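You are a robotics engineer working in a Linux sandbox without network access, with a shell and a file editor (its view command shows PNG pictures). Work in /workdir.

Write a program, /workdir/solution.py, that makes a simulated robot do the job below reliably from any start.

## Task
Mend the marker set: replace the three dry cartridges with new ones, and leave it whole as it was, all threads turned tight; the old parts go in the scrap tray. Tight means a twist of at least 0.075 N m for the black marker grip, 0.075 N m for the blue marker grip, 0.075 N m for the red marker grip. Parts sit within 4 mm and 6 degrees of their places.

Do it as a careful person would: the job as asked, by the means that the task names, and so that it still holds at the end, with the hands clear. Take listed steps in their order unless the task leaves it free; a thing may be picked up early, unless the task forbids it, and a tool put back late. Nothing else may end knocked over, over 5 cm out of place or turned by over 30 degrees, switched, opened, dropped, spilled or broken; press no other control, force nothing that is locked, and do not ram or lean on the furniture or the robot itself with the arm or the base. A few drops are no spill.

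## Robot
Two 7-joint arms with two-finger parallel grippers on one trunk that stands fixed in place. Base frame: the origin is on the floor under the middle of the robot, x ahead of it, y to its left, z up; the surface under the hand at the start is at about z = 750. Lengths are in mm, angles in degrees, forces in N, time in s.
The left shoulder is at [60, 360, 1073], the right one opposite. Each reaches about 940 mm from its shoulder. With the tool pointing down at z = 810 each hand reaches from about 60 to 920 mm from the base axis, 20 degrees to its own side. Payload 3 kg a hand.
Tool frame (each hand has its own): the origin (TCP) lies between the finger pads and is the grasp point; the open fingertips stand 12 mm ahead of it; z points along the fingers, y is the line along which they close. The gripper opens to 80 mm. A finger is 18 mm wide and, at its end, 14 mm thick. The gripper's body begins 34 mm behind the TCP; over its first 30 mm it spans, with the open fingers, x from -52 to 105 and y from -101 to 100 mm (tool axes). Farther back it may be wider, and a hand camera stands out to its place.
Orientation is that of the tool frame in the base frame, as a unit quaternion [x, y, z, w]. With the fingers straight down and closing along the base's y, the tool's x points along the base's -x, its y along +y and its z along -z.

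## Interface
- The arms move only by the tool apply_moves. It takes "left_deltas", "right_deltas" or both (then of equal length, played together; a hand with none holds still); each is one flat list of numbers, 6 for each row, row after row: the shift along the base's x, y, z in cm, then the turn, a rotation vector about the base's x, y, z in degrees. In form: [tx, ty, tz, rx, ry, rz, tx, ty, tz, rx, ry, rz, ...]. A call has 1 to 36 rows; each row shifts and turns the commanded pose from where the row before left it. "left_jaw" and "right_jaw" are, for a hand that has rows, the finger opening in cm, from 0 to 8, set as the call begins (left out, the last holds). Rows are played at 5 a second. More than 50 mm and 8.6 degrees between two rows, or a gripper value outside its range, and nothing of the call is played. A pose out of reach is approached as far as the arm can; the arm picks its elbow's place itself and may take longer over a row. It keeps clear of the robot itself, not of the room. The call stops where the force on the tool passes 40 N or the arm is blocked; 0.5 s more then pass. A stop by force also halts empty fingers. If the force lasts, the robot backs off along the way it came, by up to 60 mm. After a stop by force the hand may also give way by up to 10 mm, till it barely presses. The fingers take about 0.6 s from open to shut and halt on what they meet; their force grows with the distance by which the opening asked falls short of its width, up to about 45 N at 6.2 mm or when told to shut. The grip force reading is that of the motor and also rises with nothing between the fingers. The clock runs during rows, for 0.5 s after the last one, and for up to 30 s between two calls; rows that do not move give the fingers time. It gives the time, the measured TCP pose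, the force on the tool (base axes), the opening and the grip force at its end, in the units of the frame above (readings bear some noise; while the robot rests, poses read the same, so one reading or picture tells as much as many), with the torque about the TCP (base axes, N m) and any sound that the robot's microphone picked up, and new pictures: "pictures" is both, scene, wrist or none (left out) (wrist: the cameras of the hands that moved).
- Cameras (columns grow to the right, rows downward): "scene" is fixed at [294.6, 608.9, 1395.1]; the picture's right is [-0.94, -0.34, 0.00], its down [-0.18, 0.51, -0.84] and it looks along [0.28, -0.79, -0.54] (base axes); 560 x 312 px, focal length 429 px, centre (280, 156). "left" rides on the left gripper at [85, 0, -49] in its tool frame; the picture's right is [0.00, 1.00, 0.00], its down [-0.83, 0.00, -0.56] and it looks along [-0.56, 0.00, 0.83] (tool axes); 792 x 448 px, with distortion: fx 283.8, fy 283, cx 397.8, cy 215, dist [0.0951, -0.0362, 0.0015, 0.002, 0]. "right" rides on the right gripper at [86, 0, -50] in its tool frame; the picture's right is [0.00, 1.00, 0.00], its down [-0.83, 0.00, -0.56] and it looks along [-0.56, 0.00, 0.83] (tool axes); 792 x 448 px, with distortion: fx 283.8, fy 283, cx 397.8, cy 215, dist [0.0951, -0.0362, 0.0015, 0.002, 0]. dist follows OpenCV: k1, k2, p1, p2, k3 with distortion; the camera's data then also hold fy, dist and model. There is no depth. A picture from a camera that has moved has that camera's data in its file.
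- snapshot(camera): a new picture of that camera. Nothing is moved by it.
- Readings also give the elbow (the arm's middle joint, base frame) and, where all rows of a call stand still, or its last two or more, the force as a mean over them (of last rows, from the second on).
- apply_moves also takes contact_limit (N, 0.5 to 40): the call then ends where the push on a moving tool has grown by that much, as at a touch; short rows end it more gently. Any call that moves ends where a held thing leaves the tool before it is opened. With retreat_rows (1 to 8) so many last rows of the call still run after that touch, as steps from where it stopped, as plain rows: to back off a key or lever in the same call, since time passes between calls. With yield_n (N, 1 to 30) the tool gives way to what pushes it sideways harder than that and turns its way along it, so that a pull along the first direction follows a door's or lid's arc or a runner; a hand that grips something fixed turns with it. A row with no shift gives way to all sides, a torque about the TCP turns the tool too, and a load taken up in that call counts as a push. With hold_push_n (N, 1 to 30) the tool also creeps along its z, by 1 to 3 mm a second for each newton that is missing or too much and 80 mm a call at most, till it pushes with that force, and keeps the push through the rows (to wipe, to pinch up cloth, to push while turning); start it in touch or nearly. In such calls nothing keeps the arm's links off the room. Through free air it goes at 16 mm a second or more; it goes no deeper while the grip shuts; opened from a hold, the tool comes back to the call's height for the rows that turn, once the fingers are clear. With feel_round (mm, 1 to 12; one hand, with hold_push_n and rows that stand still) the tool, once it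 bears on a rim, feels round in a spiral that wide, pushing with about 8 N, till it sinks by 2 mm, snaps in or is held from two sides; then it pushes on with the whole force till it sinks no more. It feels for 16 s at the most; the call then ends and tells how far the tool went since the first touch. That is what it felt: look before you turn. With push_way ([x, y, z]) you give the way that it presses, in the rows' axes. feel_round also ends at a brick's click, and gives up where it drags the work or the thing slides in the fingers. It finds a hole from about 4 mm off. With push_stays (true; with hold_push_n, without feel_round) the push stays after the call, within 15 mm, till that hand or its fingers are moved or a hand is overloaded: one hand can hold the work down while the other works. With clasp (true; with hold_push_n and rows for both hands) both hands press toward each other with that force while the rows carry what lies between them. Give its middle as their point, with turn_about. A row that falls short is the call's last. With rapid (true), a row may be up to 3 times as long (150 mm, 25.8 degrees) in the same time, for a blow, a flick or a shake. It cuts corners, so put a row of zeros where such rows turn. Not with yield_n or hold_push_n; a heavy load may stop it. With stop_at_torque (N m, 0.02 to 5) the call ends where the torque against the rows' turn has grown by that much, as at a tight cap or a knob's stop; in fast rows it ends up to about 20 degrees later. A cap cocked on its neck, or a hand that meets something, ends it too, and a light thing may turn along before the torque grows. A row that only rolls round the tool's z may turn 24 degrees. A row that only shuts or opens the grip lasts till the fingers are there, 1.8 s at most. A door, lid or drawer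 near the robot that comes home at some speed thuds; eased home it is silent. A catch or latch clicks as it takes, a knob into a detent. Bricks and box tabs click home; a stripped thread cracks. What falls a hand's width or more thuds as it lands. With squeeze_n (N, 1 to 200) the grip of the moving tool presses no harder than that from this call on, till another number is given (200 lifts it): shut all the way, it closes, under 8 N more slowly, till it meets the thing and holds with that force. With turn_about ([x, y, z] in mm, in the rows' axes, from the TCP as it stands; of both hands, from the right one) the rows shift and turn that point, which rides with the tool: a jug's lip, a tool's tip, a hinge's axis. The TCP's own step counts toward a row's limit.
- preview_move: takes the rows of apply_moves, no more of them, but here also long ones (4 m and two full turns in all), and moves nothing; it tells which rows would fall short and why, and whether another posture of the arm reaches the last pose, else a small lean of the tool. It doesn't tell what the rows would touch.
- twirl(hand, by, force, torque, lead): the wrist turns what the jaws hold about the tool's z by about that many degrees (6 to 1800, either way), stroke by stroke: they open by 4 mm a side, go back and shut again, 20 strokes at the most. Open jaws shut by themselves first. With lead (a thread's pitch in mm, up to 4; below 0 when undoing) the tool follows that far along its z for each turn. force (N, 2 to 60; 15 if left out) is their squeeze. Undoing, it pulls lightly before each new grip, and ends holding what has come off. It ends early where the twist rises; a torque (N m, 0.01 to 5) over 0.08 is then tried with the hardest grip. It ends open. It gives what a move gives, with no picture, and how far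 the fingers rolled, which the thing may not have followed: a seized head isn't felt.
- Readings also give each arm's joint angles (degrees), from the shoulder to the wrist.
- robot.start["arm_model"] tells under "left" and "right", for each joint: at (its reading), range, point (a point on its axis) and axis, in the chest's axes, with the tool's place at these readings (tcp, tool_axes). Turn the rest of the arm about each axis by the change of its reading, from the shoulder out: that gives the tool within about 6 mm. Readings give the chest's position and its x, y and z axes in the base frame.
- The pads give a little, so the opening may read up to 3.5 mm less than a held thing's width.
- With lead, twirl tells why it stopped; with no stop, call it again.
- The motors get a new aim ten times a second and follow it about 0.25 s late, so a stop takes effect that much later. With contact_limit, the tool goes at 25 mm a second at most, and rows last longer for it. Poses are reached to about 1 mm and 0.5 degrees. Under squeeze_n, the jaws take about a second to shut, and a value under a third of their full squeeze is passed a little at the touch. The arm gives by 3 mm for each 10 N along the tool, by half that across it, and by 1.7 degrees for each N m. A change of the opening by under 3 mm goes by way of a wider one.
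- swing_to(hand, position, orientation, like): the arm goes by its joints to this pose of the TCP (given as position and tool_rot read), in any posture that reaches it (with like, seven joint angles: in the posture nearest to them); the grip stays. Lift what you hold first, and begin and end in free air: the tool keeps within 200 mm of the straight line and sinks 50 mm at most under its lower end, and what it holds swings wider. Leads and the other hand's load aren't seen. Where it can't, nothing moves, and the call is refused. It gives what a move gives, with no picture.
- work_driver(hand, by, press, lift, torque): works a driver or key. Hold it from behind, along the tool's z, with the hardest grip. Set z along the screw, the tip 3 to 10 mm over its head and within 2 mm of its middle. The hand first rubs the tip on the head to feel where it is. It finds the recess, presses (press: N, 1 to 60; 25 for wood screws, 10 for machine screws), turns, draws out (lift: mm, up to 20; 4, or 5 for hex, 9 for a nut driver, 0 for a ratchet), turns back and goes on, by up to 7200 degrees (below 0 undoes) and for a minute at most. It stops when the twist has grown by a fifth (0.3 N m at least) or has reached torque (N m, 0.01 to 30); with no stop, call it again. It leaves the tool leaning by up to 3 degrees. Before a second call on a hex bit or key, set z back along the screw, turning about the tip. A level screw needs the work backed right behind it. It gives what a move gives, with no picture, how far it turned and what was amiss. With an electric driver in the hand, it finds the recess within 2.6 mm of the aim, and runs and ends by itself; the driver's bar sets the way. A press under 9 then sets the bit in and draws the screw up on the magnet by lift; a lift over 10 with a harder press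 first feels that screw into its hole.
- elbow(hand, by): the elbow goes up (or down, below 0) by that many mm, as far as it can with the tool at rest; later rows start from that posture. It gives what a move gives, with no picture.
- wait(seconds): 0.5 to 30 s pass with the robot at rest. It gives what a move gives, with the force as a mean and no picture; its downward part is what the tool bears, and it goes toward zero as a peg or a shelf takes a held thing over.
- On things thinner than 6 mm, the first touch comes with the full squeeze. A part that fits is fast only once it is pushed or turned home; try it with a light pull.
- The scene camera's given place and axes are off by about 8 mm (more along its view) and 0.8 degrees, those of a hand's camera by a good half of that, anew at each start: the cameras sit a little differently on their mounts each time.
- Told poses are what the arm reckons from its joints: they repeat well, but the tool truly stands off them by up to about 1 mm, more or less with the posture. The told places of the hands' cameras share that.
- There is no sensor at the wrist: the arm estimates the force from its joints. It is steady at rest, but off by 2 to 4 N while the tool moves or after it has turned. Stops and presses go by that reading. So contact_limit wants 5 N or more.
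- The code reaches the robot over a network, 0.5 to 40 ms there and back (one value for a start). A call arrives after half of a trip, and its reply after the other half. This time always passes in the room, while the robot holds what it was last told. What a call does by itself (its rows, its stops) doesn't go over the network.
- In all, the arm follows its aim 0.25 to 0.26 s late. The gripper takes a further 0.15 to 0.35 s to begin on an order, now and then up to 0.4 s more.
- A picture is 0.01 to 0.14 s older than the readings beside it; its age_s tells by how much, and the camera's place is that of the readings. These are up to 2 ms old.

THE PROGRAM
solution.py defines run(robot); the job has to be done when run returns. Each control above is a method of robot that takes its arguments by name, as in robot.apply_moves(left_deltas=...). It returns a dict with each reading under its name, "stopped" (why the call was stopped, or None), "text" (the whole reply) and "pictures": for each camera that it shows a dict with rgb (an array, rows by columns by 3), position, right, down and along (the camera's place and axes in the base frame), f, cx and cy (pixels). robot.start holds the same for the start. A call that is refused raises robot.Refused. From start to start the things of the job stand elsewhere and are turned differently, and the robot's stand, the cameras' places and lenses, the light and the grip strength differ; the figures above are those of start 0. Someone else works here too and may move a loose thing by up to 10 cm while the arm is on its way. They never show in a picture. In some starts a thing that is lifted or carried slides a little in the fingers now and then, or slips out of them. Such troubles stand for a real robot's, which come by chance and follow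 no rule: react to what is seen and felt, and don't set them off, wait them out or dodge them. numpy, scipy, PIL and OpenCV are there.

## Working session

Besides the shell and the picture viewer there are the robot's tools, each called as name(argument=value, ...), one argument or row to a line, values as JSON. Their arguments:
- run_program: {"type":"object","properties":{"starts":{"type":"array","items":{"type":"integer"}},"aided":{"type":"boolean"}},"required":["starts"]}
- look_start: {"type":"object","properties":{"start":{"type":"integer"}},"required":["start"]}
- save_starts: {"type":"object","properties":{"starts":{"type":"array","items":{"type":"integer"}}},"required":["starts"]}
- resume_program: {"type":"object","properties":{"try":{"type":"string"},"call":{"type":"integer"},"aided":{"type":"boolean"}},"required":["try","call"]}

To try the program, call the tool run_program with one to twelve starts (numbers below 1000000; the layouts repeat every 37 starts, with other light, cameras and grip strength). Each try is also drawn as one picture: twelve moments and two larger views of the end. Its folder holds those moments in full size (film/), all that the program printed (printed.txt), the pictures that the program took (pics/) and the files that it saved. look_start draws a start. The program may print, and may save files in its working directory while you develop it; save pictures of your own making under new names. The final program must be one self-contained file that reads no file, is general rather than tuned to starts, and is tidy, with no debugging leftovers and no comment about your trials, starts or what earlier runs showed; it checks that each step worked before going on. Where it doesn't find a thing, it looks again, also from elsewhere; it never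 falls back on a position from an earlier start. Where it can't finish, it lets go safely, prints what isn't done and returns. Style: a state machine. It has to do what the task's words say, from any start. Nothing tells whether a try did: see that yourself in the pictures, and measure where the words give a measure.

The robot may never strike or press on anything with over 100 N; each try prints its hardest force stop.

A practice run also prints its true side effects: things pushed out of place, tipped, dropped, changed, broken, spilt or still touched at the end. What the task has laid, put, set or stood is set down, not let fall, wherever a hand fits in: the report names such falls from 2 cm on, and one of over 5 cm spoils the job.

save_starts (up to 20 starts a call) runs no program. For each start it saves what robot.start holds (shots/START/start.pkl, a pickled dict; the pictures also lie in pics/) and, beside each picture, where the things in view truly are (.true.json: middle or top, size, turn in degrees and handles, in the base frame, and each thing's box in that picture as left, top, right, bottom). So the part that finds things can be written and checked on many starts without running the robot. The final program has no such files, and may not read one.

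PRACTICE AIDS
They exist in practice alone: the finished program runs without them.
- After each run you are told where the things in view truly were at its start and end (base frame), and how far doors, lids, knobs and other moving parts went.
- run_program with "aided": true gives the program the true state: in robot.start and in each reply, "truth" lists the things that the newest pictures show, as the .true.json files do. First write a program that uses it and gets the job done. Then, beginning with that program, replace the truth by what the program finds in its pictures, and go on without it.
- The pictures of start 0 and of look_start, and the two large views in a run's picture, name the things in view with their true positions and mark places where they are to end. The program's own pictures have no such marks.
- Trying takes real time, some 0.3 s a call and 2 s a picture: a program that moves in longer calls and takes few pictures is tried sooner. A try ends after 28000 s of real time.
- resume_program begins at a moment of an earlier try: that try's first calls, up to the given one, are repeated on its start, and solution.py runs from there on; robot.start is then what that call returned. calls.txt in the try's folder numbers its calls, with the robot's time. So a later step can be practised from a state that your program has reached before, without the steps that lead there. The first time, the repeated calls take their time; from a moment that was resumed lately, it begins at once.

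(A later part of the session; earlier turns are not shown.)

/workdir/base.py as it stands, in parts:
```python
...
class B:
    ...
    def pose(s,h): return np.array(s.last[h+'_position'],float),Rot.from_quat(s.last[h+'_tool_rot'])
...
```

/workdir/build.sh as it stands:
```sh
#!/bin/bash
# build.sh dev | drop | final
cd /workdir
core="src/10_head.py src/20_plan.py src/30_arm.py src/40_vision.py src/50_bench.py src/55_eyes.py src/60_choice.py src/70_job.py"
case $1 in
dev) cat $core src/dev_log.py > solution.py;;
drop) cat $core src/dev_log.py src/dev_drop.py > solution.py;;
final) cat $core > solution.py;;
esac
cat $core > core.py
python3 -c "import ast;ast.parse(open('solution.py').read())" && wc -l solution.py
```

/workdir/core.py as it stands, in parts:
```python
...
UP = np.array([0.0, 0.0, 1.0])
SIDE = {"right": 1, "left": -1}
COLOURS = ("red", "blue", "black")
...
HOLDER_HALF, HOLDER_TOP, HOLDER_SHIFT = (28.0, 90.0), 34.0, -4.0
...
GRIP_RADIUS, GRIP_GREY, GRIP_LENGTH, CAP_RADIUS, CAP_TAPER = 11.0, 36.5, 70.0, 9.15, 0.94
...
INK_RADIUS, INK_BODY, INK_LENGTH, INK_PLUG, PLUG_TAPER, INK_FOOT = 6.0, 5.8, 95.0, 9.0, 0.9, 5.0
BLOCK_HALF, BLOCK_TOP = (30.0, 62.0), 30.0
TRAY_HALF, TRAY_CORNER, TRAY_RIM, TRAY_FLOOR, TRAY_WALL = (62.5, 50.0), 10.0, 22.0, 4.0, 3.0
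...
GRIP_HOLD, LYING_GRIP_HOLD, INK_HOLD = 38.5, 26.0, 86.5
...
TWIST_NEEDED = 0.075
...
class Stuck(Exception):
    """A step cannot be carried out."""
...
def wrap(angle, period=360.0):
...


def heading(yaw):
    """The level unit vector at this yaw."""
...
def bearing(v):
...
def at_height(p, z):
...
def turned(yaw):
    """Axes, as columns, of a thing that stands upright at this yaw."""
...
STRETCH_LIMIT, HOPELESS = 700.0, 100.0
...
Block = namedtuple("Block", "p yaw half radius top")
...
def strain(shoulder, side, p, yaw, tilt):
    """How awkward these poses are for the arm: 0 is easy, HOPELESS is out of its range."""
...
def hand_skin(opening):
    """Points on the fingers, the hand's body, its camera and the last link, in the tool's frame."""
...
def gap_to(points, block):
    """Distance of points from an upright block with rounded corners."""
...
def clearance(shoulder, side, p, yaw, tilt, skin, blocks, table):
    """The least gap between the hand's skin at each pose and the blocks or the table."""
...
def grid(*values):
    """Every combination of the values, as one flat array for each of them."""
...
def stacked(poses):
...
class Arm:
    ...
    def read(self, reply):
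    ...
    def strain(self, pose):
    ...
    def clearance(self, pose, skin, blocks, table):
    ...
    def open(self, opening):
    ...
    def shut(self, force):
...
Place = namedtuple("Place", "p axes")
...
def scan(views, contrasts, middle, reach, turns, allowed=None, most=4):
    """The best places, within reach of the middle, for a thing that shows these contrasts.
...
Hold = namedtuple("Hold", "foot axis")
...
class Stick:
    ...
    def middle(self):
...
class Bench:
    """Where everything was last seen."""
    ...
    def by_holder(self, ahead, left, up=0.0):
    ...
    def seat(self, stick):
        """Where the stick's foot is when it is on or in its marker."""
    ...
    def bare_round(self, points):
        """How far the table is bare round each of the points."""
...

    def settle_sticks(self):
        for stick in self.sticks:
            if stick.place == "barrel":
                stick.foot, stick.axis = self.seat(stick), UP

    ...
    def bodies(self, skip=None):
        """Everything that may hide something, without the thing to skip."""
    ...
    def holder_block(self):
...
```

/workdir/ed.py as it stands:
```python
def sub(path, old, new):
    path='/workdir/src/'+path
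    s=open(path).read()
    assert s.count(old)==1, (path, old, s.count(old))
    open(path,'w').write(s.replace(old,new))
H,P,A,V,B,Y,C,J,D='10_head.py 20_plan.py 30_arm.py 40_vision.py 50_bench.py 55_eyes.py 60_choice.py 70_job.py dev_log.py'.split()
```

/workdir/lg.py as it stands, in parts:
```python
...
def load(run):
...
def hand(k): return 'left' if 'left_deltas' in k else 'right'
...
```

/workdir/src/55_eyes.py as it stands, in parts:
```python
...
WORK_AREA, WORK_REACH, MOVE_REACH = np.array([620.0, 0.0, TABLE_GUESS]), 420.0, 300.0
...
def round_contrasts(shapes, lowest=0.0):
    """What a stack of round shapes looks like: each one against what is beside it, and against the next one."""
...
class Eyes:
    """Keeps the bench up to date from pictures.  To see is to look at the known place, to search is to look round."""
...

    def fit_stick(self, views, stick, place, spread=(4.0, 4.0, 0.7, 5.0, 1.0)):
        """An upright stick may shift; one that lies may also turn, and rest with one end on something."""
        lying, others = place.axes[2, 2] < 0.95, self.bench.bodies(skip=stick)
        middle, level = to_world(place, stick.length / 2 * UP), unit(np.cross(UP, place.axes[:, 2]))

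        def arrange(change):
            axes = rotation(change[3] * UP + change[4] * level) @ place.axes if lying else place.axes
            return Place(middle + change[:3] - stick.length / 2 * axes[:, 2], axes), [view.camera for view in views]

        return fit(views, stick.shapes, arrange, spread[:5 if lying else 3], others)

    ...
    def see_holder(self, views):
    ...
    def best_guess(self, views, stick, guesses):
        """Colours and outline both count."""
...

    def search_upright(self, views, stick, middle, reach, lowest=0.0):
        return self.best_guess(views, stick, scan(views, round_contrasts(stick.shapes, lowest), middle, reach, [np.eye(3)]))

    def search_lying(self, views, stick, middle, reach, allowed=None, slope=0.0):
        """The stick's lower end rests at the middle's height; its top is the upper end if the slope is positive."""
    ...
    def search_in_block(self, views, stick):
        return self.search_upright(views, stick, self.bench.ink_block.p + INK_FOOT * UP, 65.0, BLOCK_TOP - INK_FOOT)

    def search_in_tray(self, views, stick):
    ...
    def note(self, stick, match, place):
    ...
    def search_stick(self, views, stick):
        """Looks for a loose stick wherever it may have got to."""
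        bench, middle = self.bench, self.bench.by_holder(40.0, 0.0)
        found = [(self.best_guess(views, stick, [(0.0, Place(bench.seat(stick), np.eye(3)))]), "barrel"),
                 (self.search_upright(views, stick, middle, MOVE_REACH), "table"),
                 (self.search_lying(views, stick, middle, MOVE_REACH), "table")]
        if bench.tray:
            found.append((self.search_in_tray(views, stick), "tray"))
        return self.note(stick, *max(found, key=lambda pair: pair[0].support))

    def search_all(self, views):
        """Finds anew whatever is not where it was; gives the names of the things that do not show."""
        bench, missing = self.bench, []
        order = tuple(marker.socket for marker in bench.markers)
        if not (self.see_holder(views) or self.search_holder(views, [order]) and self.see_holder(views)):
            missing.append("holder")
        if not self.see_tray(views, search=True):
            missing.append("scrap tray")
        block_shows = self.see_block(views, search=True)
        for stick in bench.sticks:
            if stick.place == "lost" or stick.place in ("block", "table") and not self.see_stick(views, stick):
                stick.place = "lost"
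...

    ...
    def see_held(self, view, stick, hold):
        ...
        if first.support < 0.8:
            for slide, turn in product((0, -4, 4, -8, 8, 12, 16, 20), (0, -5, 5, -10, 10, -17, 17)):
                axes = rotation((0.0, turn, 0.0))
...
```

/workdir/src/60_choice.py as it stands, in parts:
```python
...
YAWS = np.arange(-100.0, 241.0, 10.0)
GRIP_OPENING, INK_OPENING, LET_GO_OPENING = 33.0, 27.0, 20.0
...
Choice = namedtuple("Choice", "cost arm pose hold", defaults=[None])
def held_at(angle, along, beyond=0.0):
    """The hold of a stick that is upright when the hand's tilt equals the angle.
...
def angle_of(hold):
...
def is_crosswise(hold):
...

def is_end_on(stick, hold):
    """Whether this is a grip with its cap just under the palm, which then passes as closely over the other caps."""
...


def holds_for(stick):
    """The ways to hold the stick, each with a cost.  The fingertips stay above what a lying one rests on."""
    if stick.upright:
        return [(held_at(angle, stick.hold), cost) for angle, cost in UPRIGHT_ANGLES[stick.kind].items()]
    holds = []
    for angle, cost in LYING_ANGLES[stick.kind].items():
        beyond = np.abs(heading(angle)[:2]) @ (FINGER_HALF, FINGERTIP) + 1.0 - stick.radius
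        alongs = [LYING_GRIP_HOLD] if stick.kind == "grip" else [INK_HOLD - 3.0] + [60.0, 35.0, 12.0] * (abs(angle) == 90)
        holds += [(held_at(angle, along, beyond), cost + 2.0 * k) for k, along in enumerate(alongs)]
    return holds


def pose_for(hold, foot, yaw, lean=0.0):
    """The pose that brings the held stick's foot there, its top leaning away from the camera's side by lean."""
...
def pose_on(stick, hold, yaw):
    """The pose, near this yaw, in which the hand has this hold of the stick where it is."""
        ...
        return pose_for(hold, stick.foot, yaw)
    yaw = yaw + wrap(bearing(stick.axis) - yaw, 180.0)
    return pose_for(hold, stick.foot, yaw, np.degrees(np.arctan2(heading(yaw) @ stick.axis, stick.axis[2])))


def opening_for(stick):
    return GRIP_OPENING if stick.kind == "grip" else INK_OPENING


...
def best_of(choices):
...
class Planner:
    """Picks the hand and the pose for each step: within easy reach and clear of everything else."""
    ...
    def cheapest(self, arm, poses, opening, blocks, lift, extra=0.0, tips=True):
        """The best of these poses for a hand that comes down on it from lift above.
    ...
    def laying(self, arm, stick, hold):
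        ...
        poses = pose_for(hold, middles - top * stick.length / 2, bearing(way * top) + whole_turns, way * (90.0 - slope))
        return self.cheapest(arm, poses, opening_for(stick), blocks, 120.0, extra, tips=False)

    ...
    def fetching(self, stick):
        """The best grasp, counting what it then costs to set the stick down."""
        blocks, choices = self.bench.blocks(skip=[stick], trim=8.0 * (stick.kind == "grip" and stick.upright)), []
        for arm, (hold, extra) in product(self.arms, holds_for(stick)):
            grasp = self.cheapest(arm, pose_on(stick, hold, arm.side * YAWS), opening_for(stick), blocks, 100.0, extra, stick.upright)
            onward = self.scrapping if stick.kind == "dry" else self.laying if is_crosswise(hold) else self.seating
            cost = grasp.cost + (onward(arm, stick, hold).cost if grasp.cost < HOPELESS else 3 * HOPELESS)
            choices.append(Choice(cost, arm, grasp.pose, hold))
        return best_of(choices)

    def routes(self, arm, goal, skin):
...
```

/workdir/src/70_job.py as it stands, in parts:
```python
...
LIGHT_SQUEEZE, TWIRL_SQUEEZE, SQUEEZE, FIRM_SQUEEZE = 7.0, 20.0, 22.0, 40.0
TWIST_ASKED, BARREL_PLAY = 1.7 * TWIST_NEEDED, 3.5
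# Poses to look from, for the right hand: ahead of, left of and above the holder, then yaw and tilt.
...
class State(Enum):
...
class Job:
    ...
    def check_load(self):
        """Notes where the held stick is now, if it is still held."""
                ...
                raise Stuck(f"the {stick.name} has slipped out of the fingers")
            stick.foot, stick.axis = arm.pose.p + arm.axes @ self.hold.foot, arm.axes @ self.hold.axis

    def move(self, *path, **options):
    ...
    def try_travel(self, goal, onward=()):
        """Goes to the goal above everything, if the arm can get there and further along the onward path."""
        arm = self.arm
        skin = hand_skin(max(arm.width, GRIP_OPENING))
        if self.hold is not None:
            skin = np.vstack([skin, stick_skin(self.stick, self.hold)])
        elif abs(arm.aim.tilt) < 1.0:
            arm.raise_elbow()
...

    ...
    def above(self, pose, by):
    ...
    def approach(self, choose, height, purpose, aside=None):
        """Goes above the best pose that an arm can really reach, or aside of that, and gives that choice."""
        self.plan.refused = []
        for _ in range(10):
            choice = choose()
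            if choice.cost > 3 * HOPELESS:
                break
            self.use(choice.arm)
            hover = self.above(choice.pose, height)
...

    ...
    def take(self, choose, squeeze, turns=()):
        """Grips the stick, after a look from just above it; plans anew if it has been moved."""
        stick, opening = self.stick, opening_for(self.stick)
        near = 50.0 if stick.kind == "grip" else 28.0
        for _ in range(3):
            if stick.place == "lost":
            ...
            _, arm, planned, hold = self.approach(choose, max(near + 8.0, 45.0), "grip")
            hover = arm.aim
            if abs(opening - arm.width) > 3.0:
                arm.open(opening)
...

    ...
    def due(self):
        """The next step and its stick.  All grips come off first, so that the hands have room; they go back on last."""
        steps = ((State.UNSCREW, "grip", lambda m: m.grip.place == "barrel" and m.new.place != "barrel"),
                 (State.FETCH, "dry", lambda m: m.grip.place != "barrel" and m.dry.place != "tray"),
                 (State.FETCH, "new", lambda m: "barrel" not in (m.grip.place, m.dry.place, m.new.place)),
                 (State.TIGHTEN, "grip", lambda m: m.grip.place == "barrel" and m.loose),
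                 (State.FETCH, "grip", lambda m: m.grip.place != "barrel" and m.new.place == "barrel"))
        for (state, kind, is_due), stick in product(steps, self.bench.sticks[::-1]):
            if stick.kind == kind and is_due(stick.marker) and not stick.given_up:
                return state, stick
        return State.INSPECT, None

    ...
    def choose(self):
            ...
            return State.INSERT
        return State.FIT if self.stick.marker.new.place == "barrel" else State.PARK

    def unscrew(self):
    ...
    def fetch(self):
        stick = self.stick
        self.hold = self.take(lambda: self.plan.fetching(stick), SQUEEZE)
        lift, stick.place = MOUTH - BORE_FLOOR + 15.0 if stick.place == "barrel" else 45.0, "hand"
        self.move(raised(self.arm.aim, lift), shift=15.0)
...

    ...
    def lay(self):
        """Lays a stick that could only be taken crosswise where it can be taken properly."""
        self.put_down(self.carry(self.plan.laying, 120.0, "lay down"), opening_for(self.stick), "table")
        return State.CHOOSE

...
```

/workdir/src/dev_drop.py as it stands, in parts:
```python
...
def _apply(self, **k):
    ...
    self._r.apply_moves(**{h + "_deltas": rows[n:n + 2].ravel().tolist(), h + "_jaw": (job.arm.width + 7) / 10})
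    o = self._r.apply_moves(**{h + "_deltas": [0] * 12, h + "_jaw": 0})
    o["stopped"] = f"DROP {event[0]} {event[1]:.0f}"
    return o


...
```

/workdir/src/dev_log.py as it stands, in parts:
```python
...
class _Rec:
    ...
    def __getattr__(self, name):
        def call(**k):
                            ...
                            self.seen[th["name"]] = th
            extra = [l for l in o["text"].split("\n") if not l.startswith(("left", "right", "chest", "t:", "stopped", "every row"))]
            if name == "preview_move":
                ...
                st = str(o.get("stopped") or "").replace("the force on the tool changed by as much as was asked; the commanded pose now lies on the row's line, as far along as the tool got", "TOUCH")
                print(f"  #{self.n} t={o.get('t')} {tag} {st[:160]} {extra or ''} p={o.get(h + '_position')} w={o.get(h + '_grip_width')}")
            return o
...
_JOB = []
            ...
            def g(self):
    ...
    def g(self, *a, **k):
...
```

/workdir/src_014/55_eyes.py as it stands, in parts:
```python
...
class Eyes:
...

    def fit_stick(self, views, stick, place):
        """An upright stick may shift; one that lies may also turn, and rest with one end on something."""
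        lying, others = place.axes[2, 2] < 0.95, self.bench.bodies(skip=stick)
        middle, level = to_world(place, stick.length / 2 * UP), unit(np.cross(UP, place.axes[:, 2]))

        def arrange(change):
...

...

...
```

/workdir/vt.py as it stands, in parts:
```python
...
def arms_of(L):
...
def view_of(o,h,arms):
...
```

View /workdir/v/a.png

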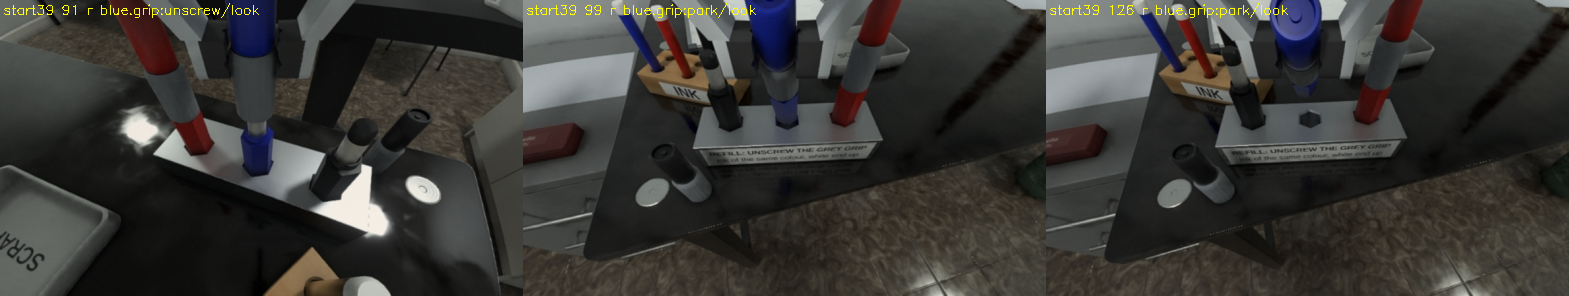

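```bash
cd /workdir
python3 - <<'E'
from ed import *
# ---- bench
sub(B,'''    def settle_sticks(self):''','''    def height_over_ground(self, points):
        """How high the points are over the holder, the block, the tray's rim or else the table."""
        solids = [self.holder_block()] + [Block(*spot, half, 0.0, self.table + top) for spot, half, top in (
            (self.ink_block, BLOCK_HALF, BLOCK_TOP), (self.tray, TRAY_HALF, TRAY_RIM)) if spot]
        below = at_height(points, self.table)
        return points[..., 2] - np.max([np.where(gap_to(below, solid) < 0, solid.top, self.table) for solid in solids], 0)

    def settle_sticks(self):''')
# ---- eyes
sub(Y,'''    def fit_stick(self, views, stick, place, spread=(4.0, 4.0, 0.7, 5.0, 1.0)):
        """An upright stick may shift; one that lies may also turn, and rest with one end on something."""
        lying, others = place.axes[2, 2] < 0.95, self.bench.bodies(skip=stick)
''','''    def fit_stick(self, views, stick, place):
        """An upright stick may shift; one that lies may also turn, and one that leans on something may do so more or less."""
        lying, others = place.axes[2, 2] < 0.95, self.bench.bodies(skip=stick)
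        spread = (4.0, 4.0, 4.0, 5.0, 6.0) if lying and abs(place.axes[2, 2]) > 0.1 else (4.0, 4.0, 0.7, 5.0, 1.0)
''')
sub(Y,'''    def search_upright(self, views, stick, middle, reach, lowest=0.0):
        return self.best_guess(views, stick, scan(views, round_contrasts(stick.shapes, lowest), middle, reach, [np.eye(3)]))

    def search_lying(self, views, stick, middle, reach, allowed=None, slope=0.0):''','''    def search_upright(self, views, stick, middle, reach, allowed=None, lowest=0.0):
        contrasts = round_contrasts(stick.shapes, lowest)
        return self.best_guess(views, stick, scan(views, contrasts, middle, reach, [np.eye(3)], allowed))

    def search_lying(self, views, stick, middle, reach, allowed, slope=0.0):''')
sub(Y,"INK_FOOT * UP, 65.0, BLOCK_TOP - INK_FOOT)","INK_FOOT * UP, 65.0, lowest=BLOCK_TOP - INK_FOOT)")
sub(Y,'''        bench, middle = self.bench, self.bench.by_holder(40.0, 0.0)
        found = [(self.best_guess(views, stick, [(0.0, Place(bench.seat(stick), np.eye(3)))]), "barrel"),
                 (self.search_upright(views, stick, middle, MOVE_REACH), "table"),
                 (self.search_lying(views, stick, middle, MOVE_REACH), "table")]
        if bench.tray:
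''','''        bench, middle = self.bench, self.bench.by_holder(40.0, 0.0)

        def stands(points, _):
            return np.abs(bench.height_over_ground(points)) < 2.0

        def rests(points, axes):
            along = np.linspace(-0.45, 0.45, 6) * stick.length
            gaps = np.array([bench.height_over_ground(points + by * axes[:, 2]) for by in along]) - stick.radius
            return (gaps.min(0) > -6.0) & (gaps[:3].min(0) < 7.0) & (gaps[3:].min(0) < 7.0)

        found = [(self.best_guess(views, stick, [(0.0, Place(bench.seat(stick), np.eye(3)))]), "barrel")]
        for height in (0.0, HOLDER_TOP, BLOCK_TOP):
            found.append((self.search_upright(views, stick, middle + height * UP, MOVE_REACH, stands), "table"))
        for height, slope in ((0.0, 0.0), (HOLDER_TOP - 1.0, 0.0), (0.0, 22.0), (0.0, -22.0)):
            found.append((self.search_lying(views, stick, middle + height * UP, MOVE_REACH, rests, slope), "table"))
        if bench.tray:
''')
sub(Y,"product((0, -4, 4, -8, 8, 12, 16, 20), ","product(np.arange(-16, 21, 4), ")
# ---- choice
sub(C,'''def is_end_on(stick, hold):''','''def along_of(hold):
    return -hold.foot @ hold.axis


def swung(hold, by):
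    """The hold with the stick turned about the tool's z."""
    return Hold(*(turned(by) @ v for v in hold))


def is_end_on(stick, hold):''')
sub(C,'''    """The ways to hold the stick, each with a cost.  The fingertips stay above what a lying one rests on."""
''','''    """The ways to hold the stick, each with a cost.

    The fingertips stay above what a lying stick rests on.  From straight above it may be taken anywhere, and askew:
    the closing fingers then swing it into line.
    """
''')
sub(C,'''        alongs = [LYING_GRIP_HOLD] if stick.kind == "grip" else [INK_HOLD - 3.0] + [60.0, 35.0, 12.0] * (abs(angle) == 90)
        holds += [(held_at(angle, along, beyond), cost + 2.0 * k) for k, along in enumerate(alongs)]
    return holds
''','''        alongs = (LYING_GRIP_HOLD, 14.0) if stick.kind == "grip" else (INK_HOLD - 3.0, 60.0, 35.0, 12.0)
        ways = product(alongs, (0, -20, 20, -40, 40)) if abs(angle) == 90 else [(alongs[0], 0)]
        holds += [(swung(held_at(angle, along, beyond), skew), cost + (alongs[0] - along) / 12 + (skew / 8) ** 2) for along, skew in ways]
    return holds
''')
sub(C,"yaw = yaw + wrap(bearing(stick.axis) - yaw, 180.0)","yaw = yaw + wrap(bearing(stick.axis) + bearing(hold.axis) - yaw, 180.0)")
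sub(C,'''def opening_for(stick):
    return GRIP_OPENING if stick.kind == "grip" else INK_OPENING
''','''def opening_for(stick, hold):
    return (GRIP_OPENING if stick.kind == "grip" else INK_OPENING) + 24.0 * abs(hold.axis[1])


def closed(hold):
    """The hold once the fingers have swung the stick into line."""
    return swung(hold, -wrap(bearing(hold.axis), 180.0))
''')
sub(C,"self.cheapest(arm, poses, opening_for(stick), blocks, 120.0","self.cheapest(arm, poses, opening_for(stick, hold), blocks, 120.0")
sub(C,'''        blocks, choices = self.bench.blocks(skip=[stick], trim=8.0 * (stick.kind == "grip" and stick.upright)), []
        for arm, (hold, extra) in product(self.arms, holds_for(stick)):
            grasp = self.cheapest(arm, pose_on(stick, hold, arm.side * YAWS), opening_for(stick), blocks, 100.0, extra, stick.upright)
            onward = self.scrapping if stick.kind == "dry" else self.laying if is_crosswise(hold) else self.seating
            cost = grasp.cost + (onward(arm, stick, hold).cost if grasp.cost < HOPELESS else 3 * HOPELESS)
            choices.append(Choice(cost, arm, grasp.pose, hold))
        return best_of(choices)
''','''        grasps, best = [], Choice(np.inf, None, None)
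        for arm, (hold, extra) in product(self.arms, holds_for(stick)):
            poses = pose_on(stick, hold, arm.side * YAWS[::1 if stick.upright else 8])
            blocks = self.bench.blocks(skip=[stick], trim=8.0 * is_end_on(stick, hold))
            grasps.append(self.cheapest(arm, poses, opening_for(stick, hold), blocks, 100.0, extra, stick.upright)._replace(hold=hold))
        for grasp in sorted(grasps, key=lambda choice: choice.cost):
            if grasp.cost < min(best.cost, HOPELESS):
                onward = self.scrapping if stick.kind == "dry" else self.laying if is_crosswise(grasp.hold) else self.seating
                best = best_of([best, grasp._replace(cost=grasp.cost + onward(grasp.arm, stick, closed(grasp.hold)).cost)])
        return best
''')
# ---- job
sub(J,'''            stick.foot, stick.axis = arm.pose.p + arm.axes @ self.hold.foot, arm.axes @ self.hold.axis
''','''            if stick.kind == "grip" and arm.width < 2 * CAP_RADIUS + 0.5 and along_of(self.hold) < BY_THE_CAP:
                self.hold = held_at(angle_of(self.hold), GRIP_LENGTH - 8.0)
                raise Stuck(f"the {stick.name} has slid in the fingers")
            stick.foot, stick.axis = arm.pose.p + arm.axes @ self.hold.foot, arm.axes @ self.hold.axis
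''')
sub(J,"TWIST_ASKED, BARREL_PLAY = 1.7 * TWIST_NEEDED, 3.5","TWIST_ASKED, BARREL_PLAY, BY_THE_CAP = 1.7 * TWIST_NEEDED, 3.5, GRIP_HOLD + 6.0")
sub(J,'''        stick, opening = self.stick, opening_for(self.stick)
        near = 50.0 if stick.kind == "grip" else 28.0
''','''        stick = self.stick
        near = 50.0 if stick.kind == "grip" else 28.0
''')
sub(J,'''            hover = arm.aim
            if abs(opening''','''            hover, opening = arm.aim, opening_for(stick, hold)
            if abs(opening''')
sub(J,'''                    return hold
''','''                    return closed(hold)
''')
sub(J,'''        arm = self.arm
        if self.hold is None and arm.width < GRIP_OPENING - 3.0:
''','''        arm = self.arm
        if self.hold is not None and self.stick.place != "hand":
            self.hold = None
        if self.hold is None and arm.width < GRIP_OPENING - 3.0:
''')
sub(J,'''        for (state, kind, is_due), stick in product(steps, self.bench.sticks[::-1]):
            if stick.kind == kind and is_due(stick.marker) and not stick.given_up:
                return state, stick
''','''        self.plan.refused = []
        for (state, kind, is_due), stick in product(steps, sorted(self.bench.sticks[::-1], key=lambda s: s.upright)):
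            if stick.kind == kind and is_due(stick.marker) and not stick.given_up:
                if stick.place not in ("table", "tray") or self.plan.fetching(stick).cost < 3 * HOPELESS:
                    return state, stick
''')
sub(J,'''        """The next step and its stick.  All grips come off first, so that the hands have room; they go back on last."""
''','''        """The next step and its stick.

        All grips come off first, so that the hands have room; they go back on last.  A stick that is hemmed in waits.
        """
''')
sub(J,'''        return State.FIT if self.stick.marker.new.place == "barrel" else State.PARK
''','''        return State.FIT if self.stick.marker.new.place == "barrel" and along_of(self.hold) < BY_THE_CAP else State.PARK
''')
sub(J,'''"lay down"), opening_for(self.stick), "table")''','''"lay down"), opening_for(self.stick, self.hold), "table")''')
sub('dev_drop.py','''    o = self._r.apply_moves(**{h + "_deltas": [0] * 12, h + "_jaw": 0})
''','''    if not (stick.kind == "grip" and event[0] == "lift" and event[1] % 3 < 1):
        self._r.apply_moves(**{h + "_deltas": [0, 0, 2.5, 0, 0, 0]})
    o = self._r.apply_moves(**{h + "_deltas": [0] * 12, h + "_jaw": 0})
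''')
E
./build.sh drop
cat > t_lost.py <<'E'
"""replays the searches for lost sticks: python3 t_lost.py RUN..."""
from vt import *
def bench_of(d):
    b=Bench(); b.table=d['table']
    for k,T in (('holder',Spot),('tray',Spot),('ink_block',Spot),('table_map',TableMap)): setattr(b,k,T(*d[k]) if d[k] else None)
    for m,(s,l) in zip(b.markers,d['markers']): m.socket,m.loose=s,l
    for s,(p,f,a) in zip(b.sticks,d['sticks']): s.place,s.foot,s.axis=p,f,a
    return b
def searches(run):
    L=load(run); arms=arms_of(L); S=pickle.load(open(glob.glob(f'runs/{run}')[0]+'/search.pkl','rb')); seen=set()
    for n,d,vs,cam in S[1:]:
        b=bench_of(d); lost=[s for s in b.sticks if s.place=='lost']
        if not lost: continue
        for h in SIDE: arms[h].camera_error=cam[h]
        views=[]
        for i,h in vs:
            v=view_of(L[i][2],h,arms); v.n=i; views.append(v)
        yield n,L,arms,b,views,lost
def true_of(views,s):
    name=f'{s.marker.colour} marker grip' if s.kind=='grip' else {'dry':'dry cartridge','new':'ink cartridge'}[s.kind]
    return sorted({(tuple(int(x) for x in t['centre']),t.get('tilt')) for v in views for t in v.truth if t['name']==name})
if __name__=='__main__':
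  for run in sys.argv[1:]:
    done=set()
    for n,L,arms,b,views,lost in searches(run):
        for s in lost:
            if (s.name,L[n][3].split(':')[0]) in done and len(views)==3: continue
            done.add((s.name,L[n][3].split(':')[0]))
            e=Eyes(b); e.see_holder(views); rec=[]; bg=e.best_guess
            def spy(views,stick,guesses):
                m=bg(views,stick,guesses)
                sc=min(guesses,key=lambda g:np.linalg.norm(g[1].p-m.place.p))[0] if m.place else 0
                rec.append((m,sc)); return m
            e.best_guess=spy; t0=time.time()
            ok=s.kind=='new' and e.note(s,e.search_in_block(views,s),'block') or e.search_stick(views,s)
            print(run[-7:],n,len(views),s.name,s.place,np.round(s.middle),np.round(s.axis,1),' '.join(f'{m.support:.2f}/{sc:.2f}' for m,sc in rec),f'{time.time()-t0:.0f}s')
            T=[t for t in true_of(views,s) if all(np.linalg.norm(o.middle[:2]-t[0][:2])>9 for o in b.sticks if o is not s and o.kind==s.kind and o.place not in('lost','hand'))]
            print('      true',T)
            if ok and '-p' not in os.environ.get('OPT',''):
                t0=time.time(); c=Planner(b,list(arms.values())).fetching(s)
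                if c.arm and s.place in('table','tray'): print(f'      plan {c.cost:.0f} {c.arm.name} yaw {c.pose.yaw:.0f} tilt {c.pose.tilt:.0f} angle {angle_of(c.hold):.0f} along {along_of(c.hold):.0f} skew {c.hold.axis[1]:.1f} {time.time()-t0:.0f}s')
                elif not c.arm: print('      no plan')
E
export OMP_NUM_THREADS=1; (python3 t_lost.py 017_start37 017_start38 017_start40 > v/l1.txt 2>&1 &); timeout 550 python3 t_lost.py 017_start41 017_start42 > v/l2.txt 2>&1; sleep 15; cat v/l1.txt v/l2.txt
```

```text
1867 solution.py
start37 72 3 black grip lost [579.  52. 899.] [-0.  0.  1.] 0.24/0.00 0.39/0.55 0.23/0.57 0.27/0.58 0.37/0.57 0.35/0.63 0.59/0.42 0.33/0.48 0.29/0.43 35s
      true [((352, 524, 11), 94)]
start37 193 3 dry blue cartridge barrel [579.  -5. 805.] [0. 0. 1.] 0.88/0.00 0.24/0.35 0.19/0.34 0.21/0.25 0.58/0.43 0.42/0.46 0.29/0.46 0.73/0.39 0.36/0.21 27s
      true [((580, -5, 806), 0)]
start37 287 3 new red cartridge block [693.  82. 800.] [0. 0. 1.] 0.82/0.75 0s
      true [((692, 83, 802), 0)]
start38 138 3 red grip table [679. -51. 784.] [0. 0. 1.] 0.08/0.00 0.88/0.57 0.21/0.40 0.31/0.42 0.46/0.39 0.27/0.62 0.22/0.33 0.27/0.32 0.37/0.13 31s
      true [((680, -52, 780), 0)]
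      plan 1 right yaw 0 tilt 0 angle 0 along 38 skew -0.0 0s
start38 177 3 dry blue cartridge barrel [728.  46. 806.] [0. 0. 1.] 0.73/0.00 0.24/0.36 0.18/0.36 0.24/0.41 0.48/0.33 0.31/0.47 0.44/0.29 0.69/0.33 0.40/0.20 29s
      true [((729, 45, 806), 0)]
start38 238 3 new black cartridge table [920. -78. 772.] [-0.3  0.9  0.3] 0.25/0.45 0.23/0.00 0.18/0.48 0.23/0.44 0.23/0.37 0.45/0.69 0.33/0.43 0.57/0.70 0.52/0.55 0.33/0.57 34s
      true [((273, 64, 6), 90)]
      no plan
start38 309 3 new blue cartridge block [824. 146. 803.] [0. 0. 1.] 0.87/0.79 0s
      true [((273, 64, 6), 90), ((824, 145, 802), 0)]
start40 69 3 black grip table [632.  88. 761.] [-1.   0.2 -0. ] 0.17/0.00 0.26/0.56 0.23/0.54 0.32/0.51 0.55/0.59 0.44/0.53 0.45/0.55 0.35/0.55 0.39/0.51 42s
      true [((637, 84, 761), 94)]
      plan 7 right yaw -12 tilt 22 angle -68 along 26 skew 0.0 1s
start40 142 3 red grip table [ 615. -152.  785.] [0. 0. 1.] 0.13/0.00 0.92/0.69 0.15/0.41 0.27/0.26 0.56/0.43 0.27/0.63 0.19/0.58 0.36/0.33 0.37/0.16 40s
      true [((616, -151, 780), 0)]
      plan 1 right yaw -10 tilt 0 angle 0 along 38 skew -0.0 0s
start40 163 3 dry black cartridge table [745.   8. 755.] [ 0.5 -0.9 -0. ] 0.19/0.00 0.33/0.48 0.14/0.46 0.23/0.31 0.92/0.75 0.35/0.56 0.62/0.63 0.59/0.53 0.49/0.43 30s
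      true [((745, 10, 756), 90)]
      no plan
start40 310 3 new red cartridge block [796.  34. 802.] [0. 0. 1.] 0.84/0.71 0s
      true [((795, 34, 802), 0)]
start41 107 3 blue grip table [690.  50. 760.] [0.2 1.  0. ] 0.08/0.00 0.23/0.38 0.18/0.35 0.29/0.35 0.49/0.45 0.29/0.67 0.31/0.41 0.36/0.32 0.27/0.20 33s
      true [((711, -97, 11), 94)]
      no plan
start41 144 3 red grip barrel [578. -64. 861.] [0. 0. 1.] 0.83/0.00 0.16/0.40 0.16/0.41 0.30/0.32 0.34/0.42 0.25/0.61 0.31/0.30 0.29/0.32 0.28/0.18 29s
      true [((579, -63, 858), 0)]
start41 241 3 dry blue cartridge table [529. -93. 755.] [ 0.4 -0.9  0. ] 0.06/0.00 0.24/0.36 0.16/0.25 0.22/0.36 0.92/0.82 0.44/0.42 0.41/0.38 0.63/0.34 0.32/0.17 28s
      true [((531, -92, 756), 90)]
      no plan
start41 367 3 new red cartridge block [701.  50. 802.] [0. 0. 1.] 0.69/0.62 0s
      true [((700, 50, 802), 0)]
start41 449 3 black grip table [646.  33. 761.] [-0.4 -0.9 -0. ] 0.17/0.00 0.25/0.72 0.19/0.65 0.32/0.41 0.84/0.73 0.34/0.54 0.31/0.76 0.29/0.66 0.45/0.55 33s
      true [((649, 39, 761), 94)]
      no plan
start42 139 3 red grip table [ 661. -126.  817.] [0. 0. 1.] 0.05/0.00 0.23/0.40 0.68/0.63 0.23/0.27 0.36/0.39 0.27/0.61 0.25/0.38 0.39/0.32 0.22/0.28 37s
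      true [((661, -126, 814), 0)]
      no plan
start42 179 3 dry blue cartridge table [839.  34. 768.] [ 0.1  0.9 -0.5] 0.01/0.00 0.35/0.34 0.18/0.32 0.27/0.34 0.48/0.41 0.30/0.51 0.38/0.41 0.60/0.35 0.23/0.19 38s
      true [((439, -130, 6), 90)]
      no plan
start42 257 3 dry red cartridge table [ 859. -248.  755.] [ 0.7  0.7 -0. ] 0.04/0.00 0.37/0.34 0.18/0.35 0.31/0.32 0.95/0.58 0.37/0.45 0.35/0.33 0.61/0.38 0.30/0.18 41s
      true [((439, -130, 6), 90), ((859, -247, 756), 90)]
      plan 62 right yaw 47 tilt -0 angle 90 along 12 skew 0.0 1s
start42 317 3 new blue cartridge block [769.  86. 802.] [0. 0. 1.] 0.79/0.75 0s
      true [((769, 86, 802), 0)]
start42 331 6 red grip table [ 661. -126.  817.] [0. 0. 1.] 0.06/0.00 0.43/0.41 0.62/0.70 0.22/0.31 0.17/0.52 0.37/0.51 0.31/0.32 0.28/0.32 0.14/0.70 76s
      true [((661, -126, 814), 0)]
      plan 1 right yaw 40 tilt 0 angle 0 along 38 skew -0.0 0s
start42 624 3 blue grip table [610. -78. 783.] [0. 0. 1.] 0.08/0.00 0.88/0.73 0.18/0.45 0.22/0.27 0.32/0.49 0.31/0.49 0.59/0.43 0.27/0.39 0.48/0.28 36s
      true [((610, -78, 780), 0)]
      plan 0 right yaw 170 tilt 0 angle 0 along 38 skew -0.0 0s
start42 679 3 new red cartridge table [687. 101. 755.] [-0.9  0.4  0. ] 0.15/0.19 0.25/0.00 0.14/0.27 0.15/0.53 0.10/0.17 0.96/0.63 0.11/0.40 0.26/0.27 0.18/0.29 0.16/0.32 39s
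      true [((686, 101, 756), 90)]
      plan 20 right yaw 158 tilt -38 angle 52 along 84 skew 0.0 1s
```

```bash
cd /workdir
python3 - <<'E'
from ed import *
s=open('src/'+Y).read()
a=s.index('        found = [(self.best_guess(views, stick, [(0.0, Place(bench.seat(stick)'); b=s.index('    def search_all')
s=s[:a]+'''        found = [(self.best_guess(views, stick, [(0.0, Place(bench.seat(stick), np.eye(3)))]), "barrel", 0.0)]
        if bench.tray:
            found.append((self.search_in_tray(views, stick), "tray", 0.0))
        for height in (0.0, HOLDER_TOP, BLOCK_TOP):
            found.append((self.search_upright(views, stick, middle + height * UP, MOVE_REACH, stands), "table", 0.0))
        for height, slope, doubt in ((0.0, 0.0, 0.0), (HOLDER_TOP - 1.0, 0.0, 0.05), (0.0, 22.0, 0.2), (0.0, -22.0, 0.2)):
            found.append((self.search_lying(views, stick, middle + height * UP, MOVE_REACH, rests, slope), "table", doubt))
        match, place, doubt = max(found, key=lambda item: item[0].support - item[2])
        return match.support - doubt > 0.5 and self.note(stick, match, place)

'''+s[b:]
s=s.replace('"""Looks for a loose stick wherever it may have got to."""','"""Looks for a loose stick wherever it may have got to.  An unlikely place has to fit better."""')
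open('src/'+Y,'w').write(s)
E
cat > t_aim.py <<'E'
from lg import *
import re
np.set_printoptions(precision=1,suppress=True)
E=[]
for d in sorted(sum((glob.glob('runs/'+p) for p in sys.argv[1:]),[])):
    L=load(d[5:]); last={}; out=''
    for i,(name,k,o,tag,n) in enumerate(L):
        if o.get('pictures'):
            for t in o.get('truth') or []:
                if 'centre' in t: last[t['name']]=np.array(t['centre'])
        m=re.match(r'(\w+)\.grip:(unscrew|tighten)/take$',tag)
        if m and name=='apply_moves' and k.get(hand(k)+'_jaw')==0:
            h=hand(k); g=last[m[1]+' marker grip']; e=np.array(o[h+'_position'])-g
            nxt=next((t['centre'] for _,_,o2,_,_ in L[i:] if o2.get('pictures') for t in o2['truth'] if t['name']==m[1]+' marker barrel'),g)
            out+=f" {m[1][:3]}{m[2][0]}{h[0]}{e[:2]}>{np.array(nxt[:2])-last[m[1]+' marker barrel'][:2]}"; E.append(e[:2])
    print(d[-7:],out)
E=np.array(E); print(len(E),E.mean(0),E.std(0),np.percentile(np.linalg.norm(E,axis=1),[50,90,100]))
E
python3 t_aim.py '017_start3[78]' '017_start4*'
```

```text
start37  blaul[ 0.  -0.3]>[0. 0.] bluur[-0.6  0.4]>[0. 0.] redur[-0.5 -0.1]>[0. 0.] blutr[-0.9  0.6]>[0. 0.] redtr[-0.3 -0.1]>[0. 0.]
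start38  blaul[ 0.2 -0.1]>[0. 0.] bluul[-0.2  0.3]>[0. 0.] redur[ 0.2 -0.1]>[0. 0.] blutl[0.2 1. ]>[0. 0.]
start40  blaul[ 0.  -1.8]>[0. 0.] bluur[ 0.3 -1.5]>[0. 0.] redur[-0.7 -1.2]>[0. 0.] blutr[-0.1 -1. ]>[0. 0.]
start41  blaul[0.6 0.5]>[0. 0.] bluur[-0.8 -0.9]>[0. 0.] redur[-0.4 -1.6]>[0. 0.] redur[-1.2 -1.1]>[-12.   6.] redur[-0.2 -1.4]>[0. 0.] redtr[-0.1 -1.3]>[-1. -2.]
start42  blaul[-0.5 -0.8]>[0. 0.] bluur[-0.3 -0.1]>[0. 0.] redur[-0.1  0. ]>[0. 0.] blatl[-0.5 -0.1]>[0. 0.] blutr[-0.2 -0.1]>[0. 0.]
24 [-0.3 -0.4] [0.4 0.8] [0.9 1.6 1.8]
```

```bash
cd /workdir
python3 - <<'E'
from ed import *
sub(D,'''("left", "right", "chest", "t:", "stopped", "every row")''','''("left", "right", "chest", "t:", "stopped", "every row", "stops so far")''')
sub(D,'''st[:160]''','''st[:90]''')
E
cat > src/dev_drop.py <<'E'


# Practice only: opens the fingers now and then while a thing is lifted or carried, to exercise the recovery.
_DROP = {}


def _toss(job, rng):
    bench, arm = job.bench, job.arm
    spots = bench.by_holder(*grid(np.arange(-40, 181, 20), np.arange(-260, 261, 20)))
    room = np.minimum(np.min([gap_to(spots, b) for b in bench.blocks(skip=[job.stick])], 0), 1.2 * bench.bare_round(spots))
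    for _ in range(300):
        k = rng.choice(np.argsort(-room)[:25])
        lean, yaw = rng.choice([-30, 30]), arm.side * rng.uniform(-90, 230)
        pose = pose_for(job.hold, spots[k] + 12 * UP - np.sign(lean) * heading(yaw) * job.stick.length * 0.4, yaw, lean)
        one = stacked([pose])
        if arm.strain(one)[0] < 6 and arm.clearance(one, hand_skin(45), bench.blocks(skip=[job.stick]), bench.table)[0] > 8:
            if job.try_travel(job.above(pose, 80), [pose]):
                arm.move(pose)
                arm.open(45)
                arm.move(job.above(pose, 80))
                arm.shut(22)
                print("TOSS", end=" ")
                job.check_load()


def _apply(self, **k):
    job, h = _JOB[0], "left" if "left_deltas" in k else "right"
    if not _DROP:
        rng = np.random.default_rng(int(abs(np.sum(self.start["left_position"]) * 1000) + self.start["pictures"]["scene"]["rgb"].sum()) % 2 ** 31)
        events = {}
        for kind, nth in _KINDS:
            for colour in rng.permutation(COLOURS)[:rng.choice(_HOW_MANY)]:
                lift = {"grip": (15, 45), "dry": (60, 85), "new": (20, 45)}[kind]
                how = rng.choice(["lift", "carry", "toss"], p=_SHARES)
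                events[colour, kind, nth] = (how, rng.uniform(*lift) if how == "lift" else rng.uniform(10, 90))
        _DROP.update(events=events, last=None, rng=rng)
    if job.hold is None:
        _DROP["last"] = None
        return self._r.apply_moves(**k)
    stick = job.stick
    if _DROP["last"] is None:
        _DROP["last"] = job.arm.pose.p.copy()
    key = (stick.marker.colour, stick.kind, 1 + (stick.kind == "grip" and stick.marker.new.place == "barrel"))
    event = _DROP["events"].get(key)
    rows = np.array(k[h + "_deltas"]).reshape(-1, 6)
    if event is None or "contact_limit" in k or "pictures" in k or h + "_jaw" in k:
        return self._r.apply_moves(**k)
    way = job.arm.pose.p - _DROP["last"] + 10 * np.cumsum(rows[:, :3], 0)
    past = np.flatnonzero((way[:, 2] if event[0] == "lift" else np.hypot(way[:, 0], way[:, 1])) > event[1])
    if not len(past):
        return self._r.apply_moves(**k)
    del _DROP["events"][key]
    if event[0] == "toss":
        _toss(job, _DROP["rng"])
        raise Stuck("no toss")
    n = past[0]
    if n:
        self._r.apply_moves(**{h + "_deltas": rows[:n].ravel().tolist()})
    self._r.apply_moves(**{h + "_deltas": rows[n:n + 2].ravel().tolist(), h + "_jaw": (job.arm.width + 7) / 10})
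    if not (stick.kind == "grip" and event[0] == "lift" and event[1] % 2 < 1):
        self._r.apply_moves(**{h + "_deltas": [0, 0, 2.5, 0, 0, 0]})
    o = self._r.apply_moves(**{h + "_deltas": [0] * 12, h + "_jaw": 0})
    o["stopped"] = f"DROP {event[0]} {event[1]:.0f}"
    return o


_KINDS, _HOW_MANY, _SHARES = (("grip", 1), ("dry", 1), ("new", 1), ("grip", 2)), (1,), (0.35, 0.0, 0.65)
_Rec._apply = _apply
E
./build.sh drop
```

```text
1891 solution.py
```

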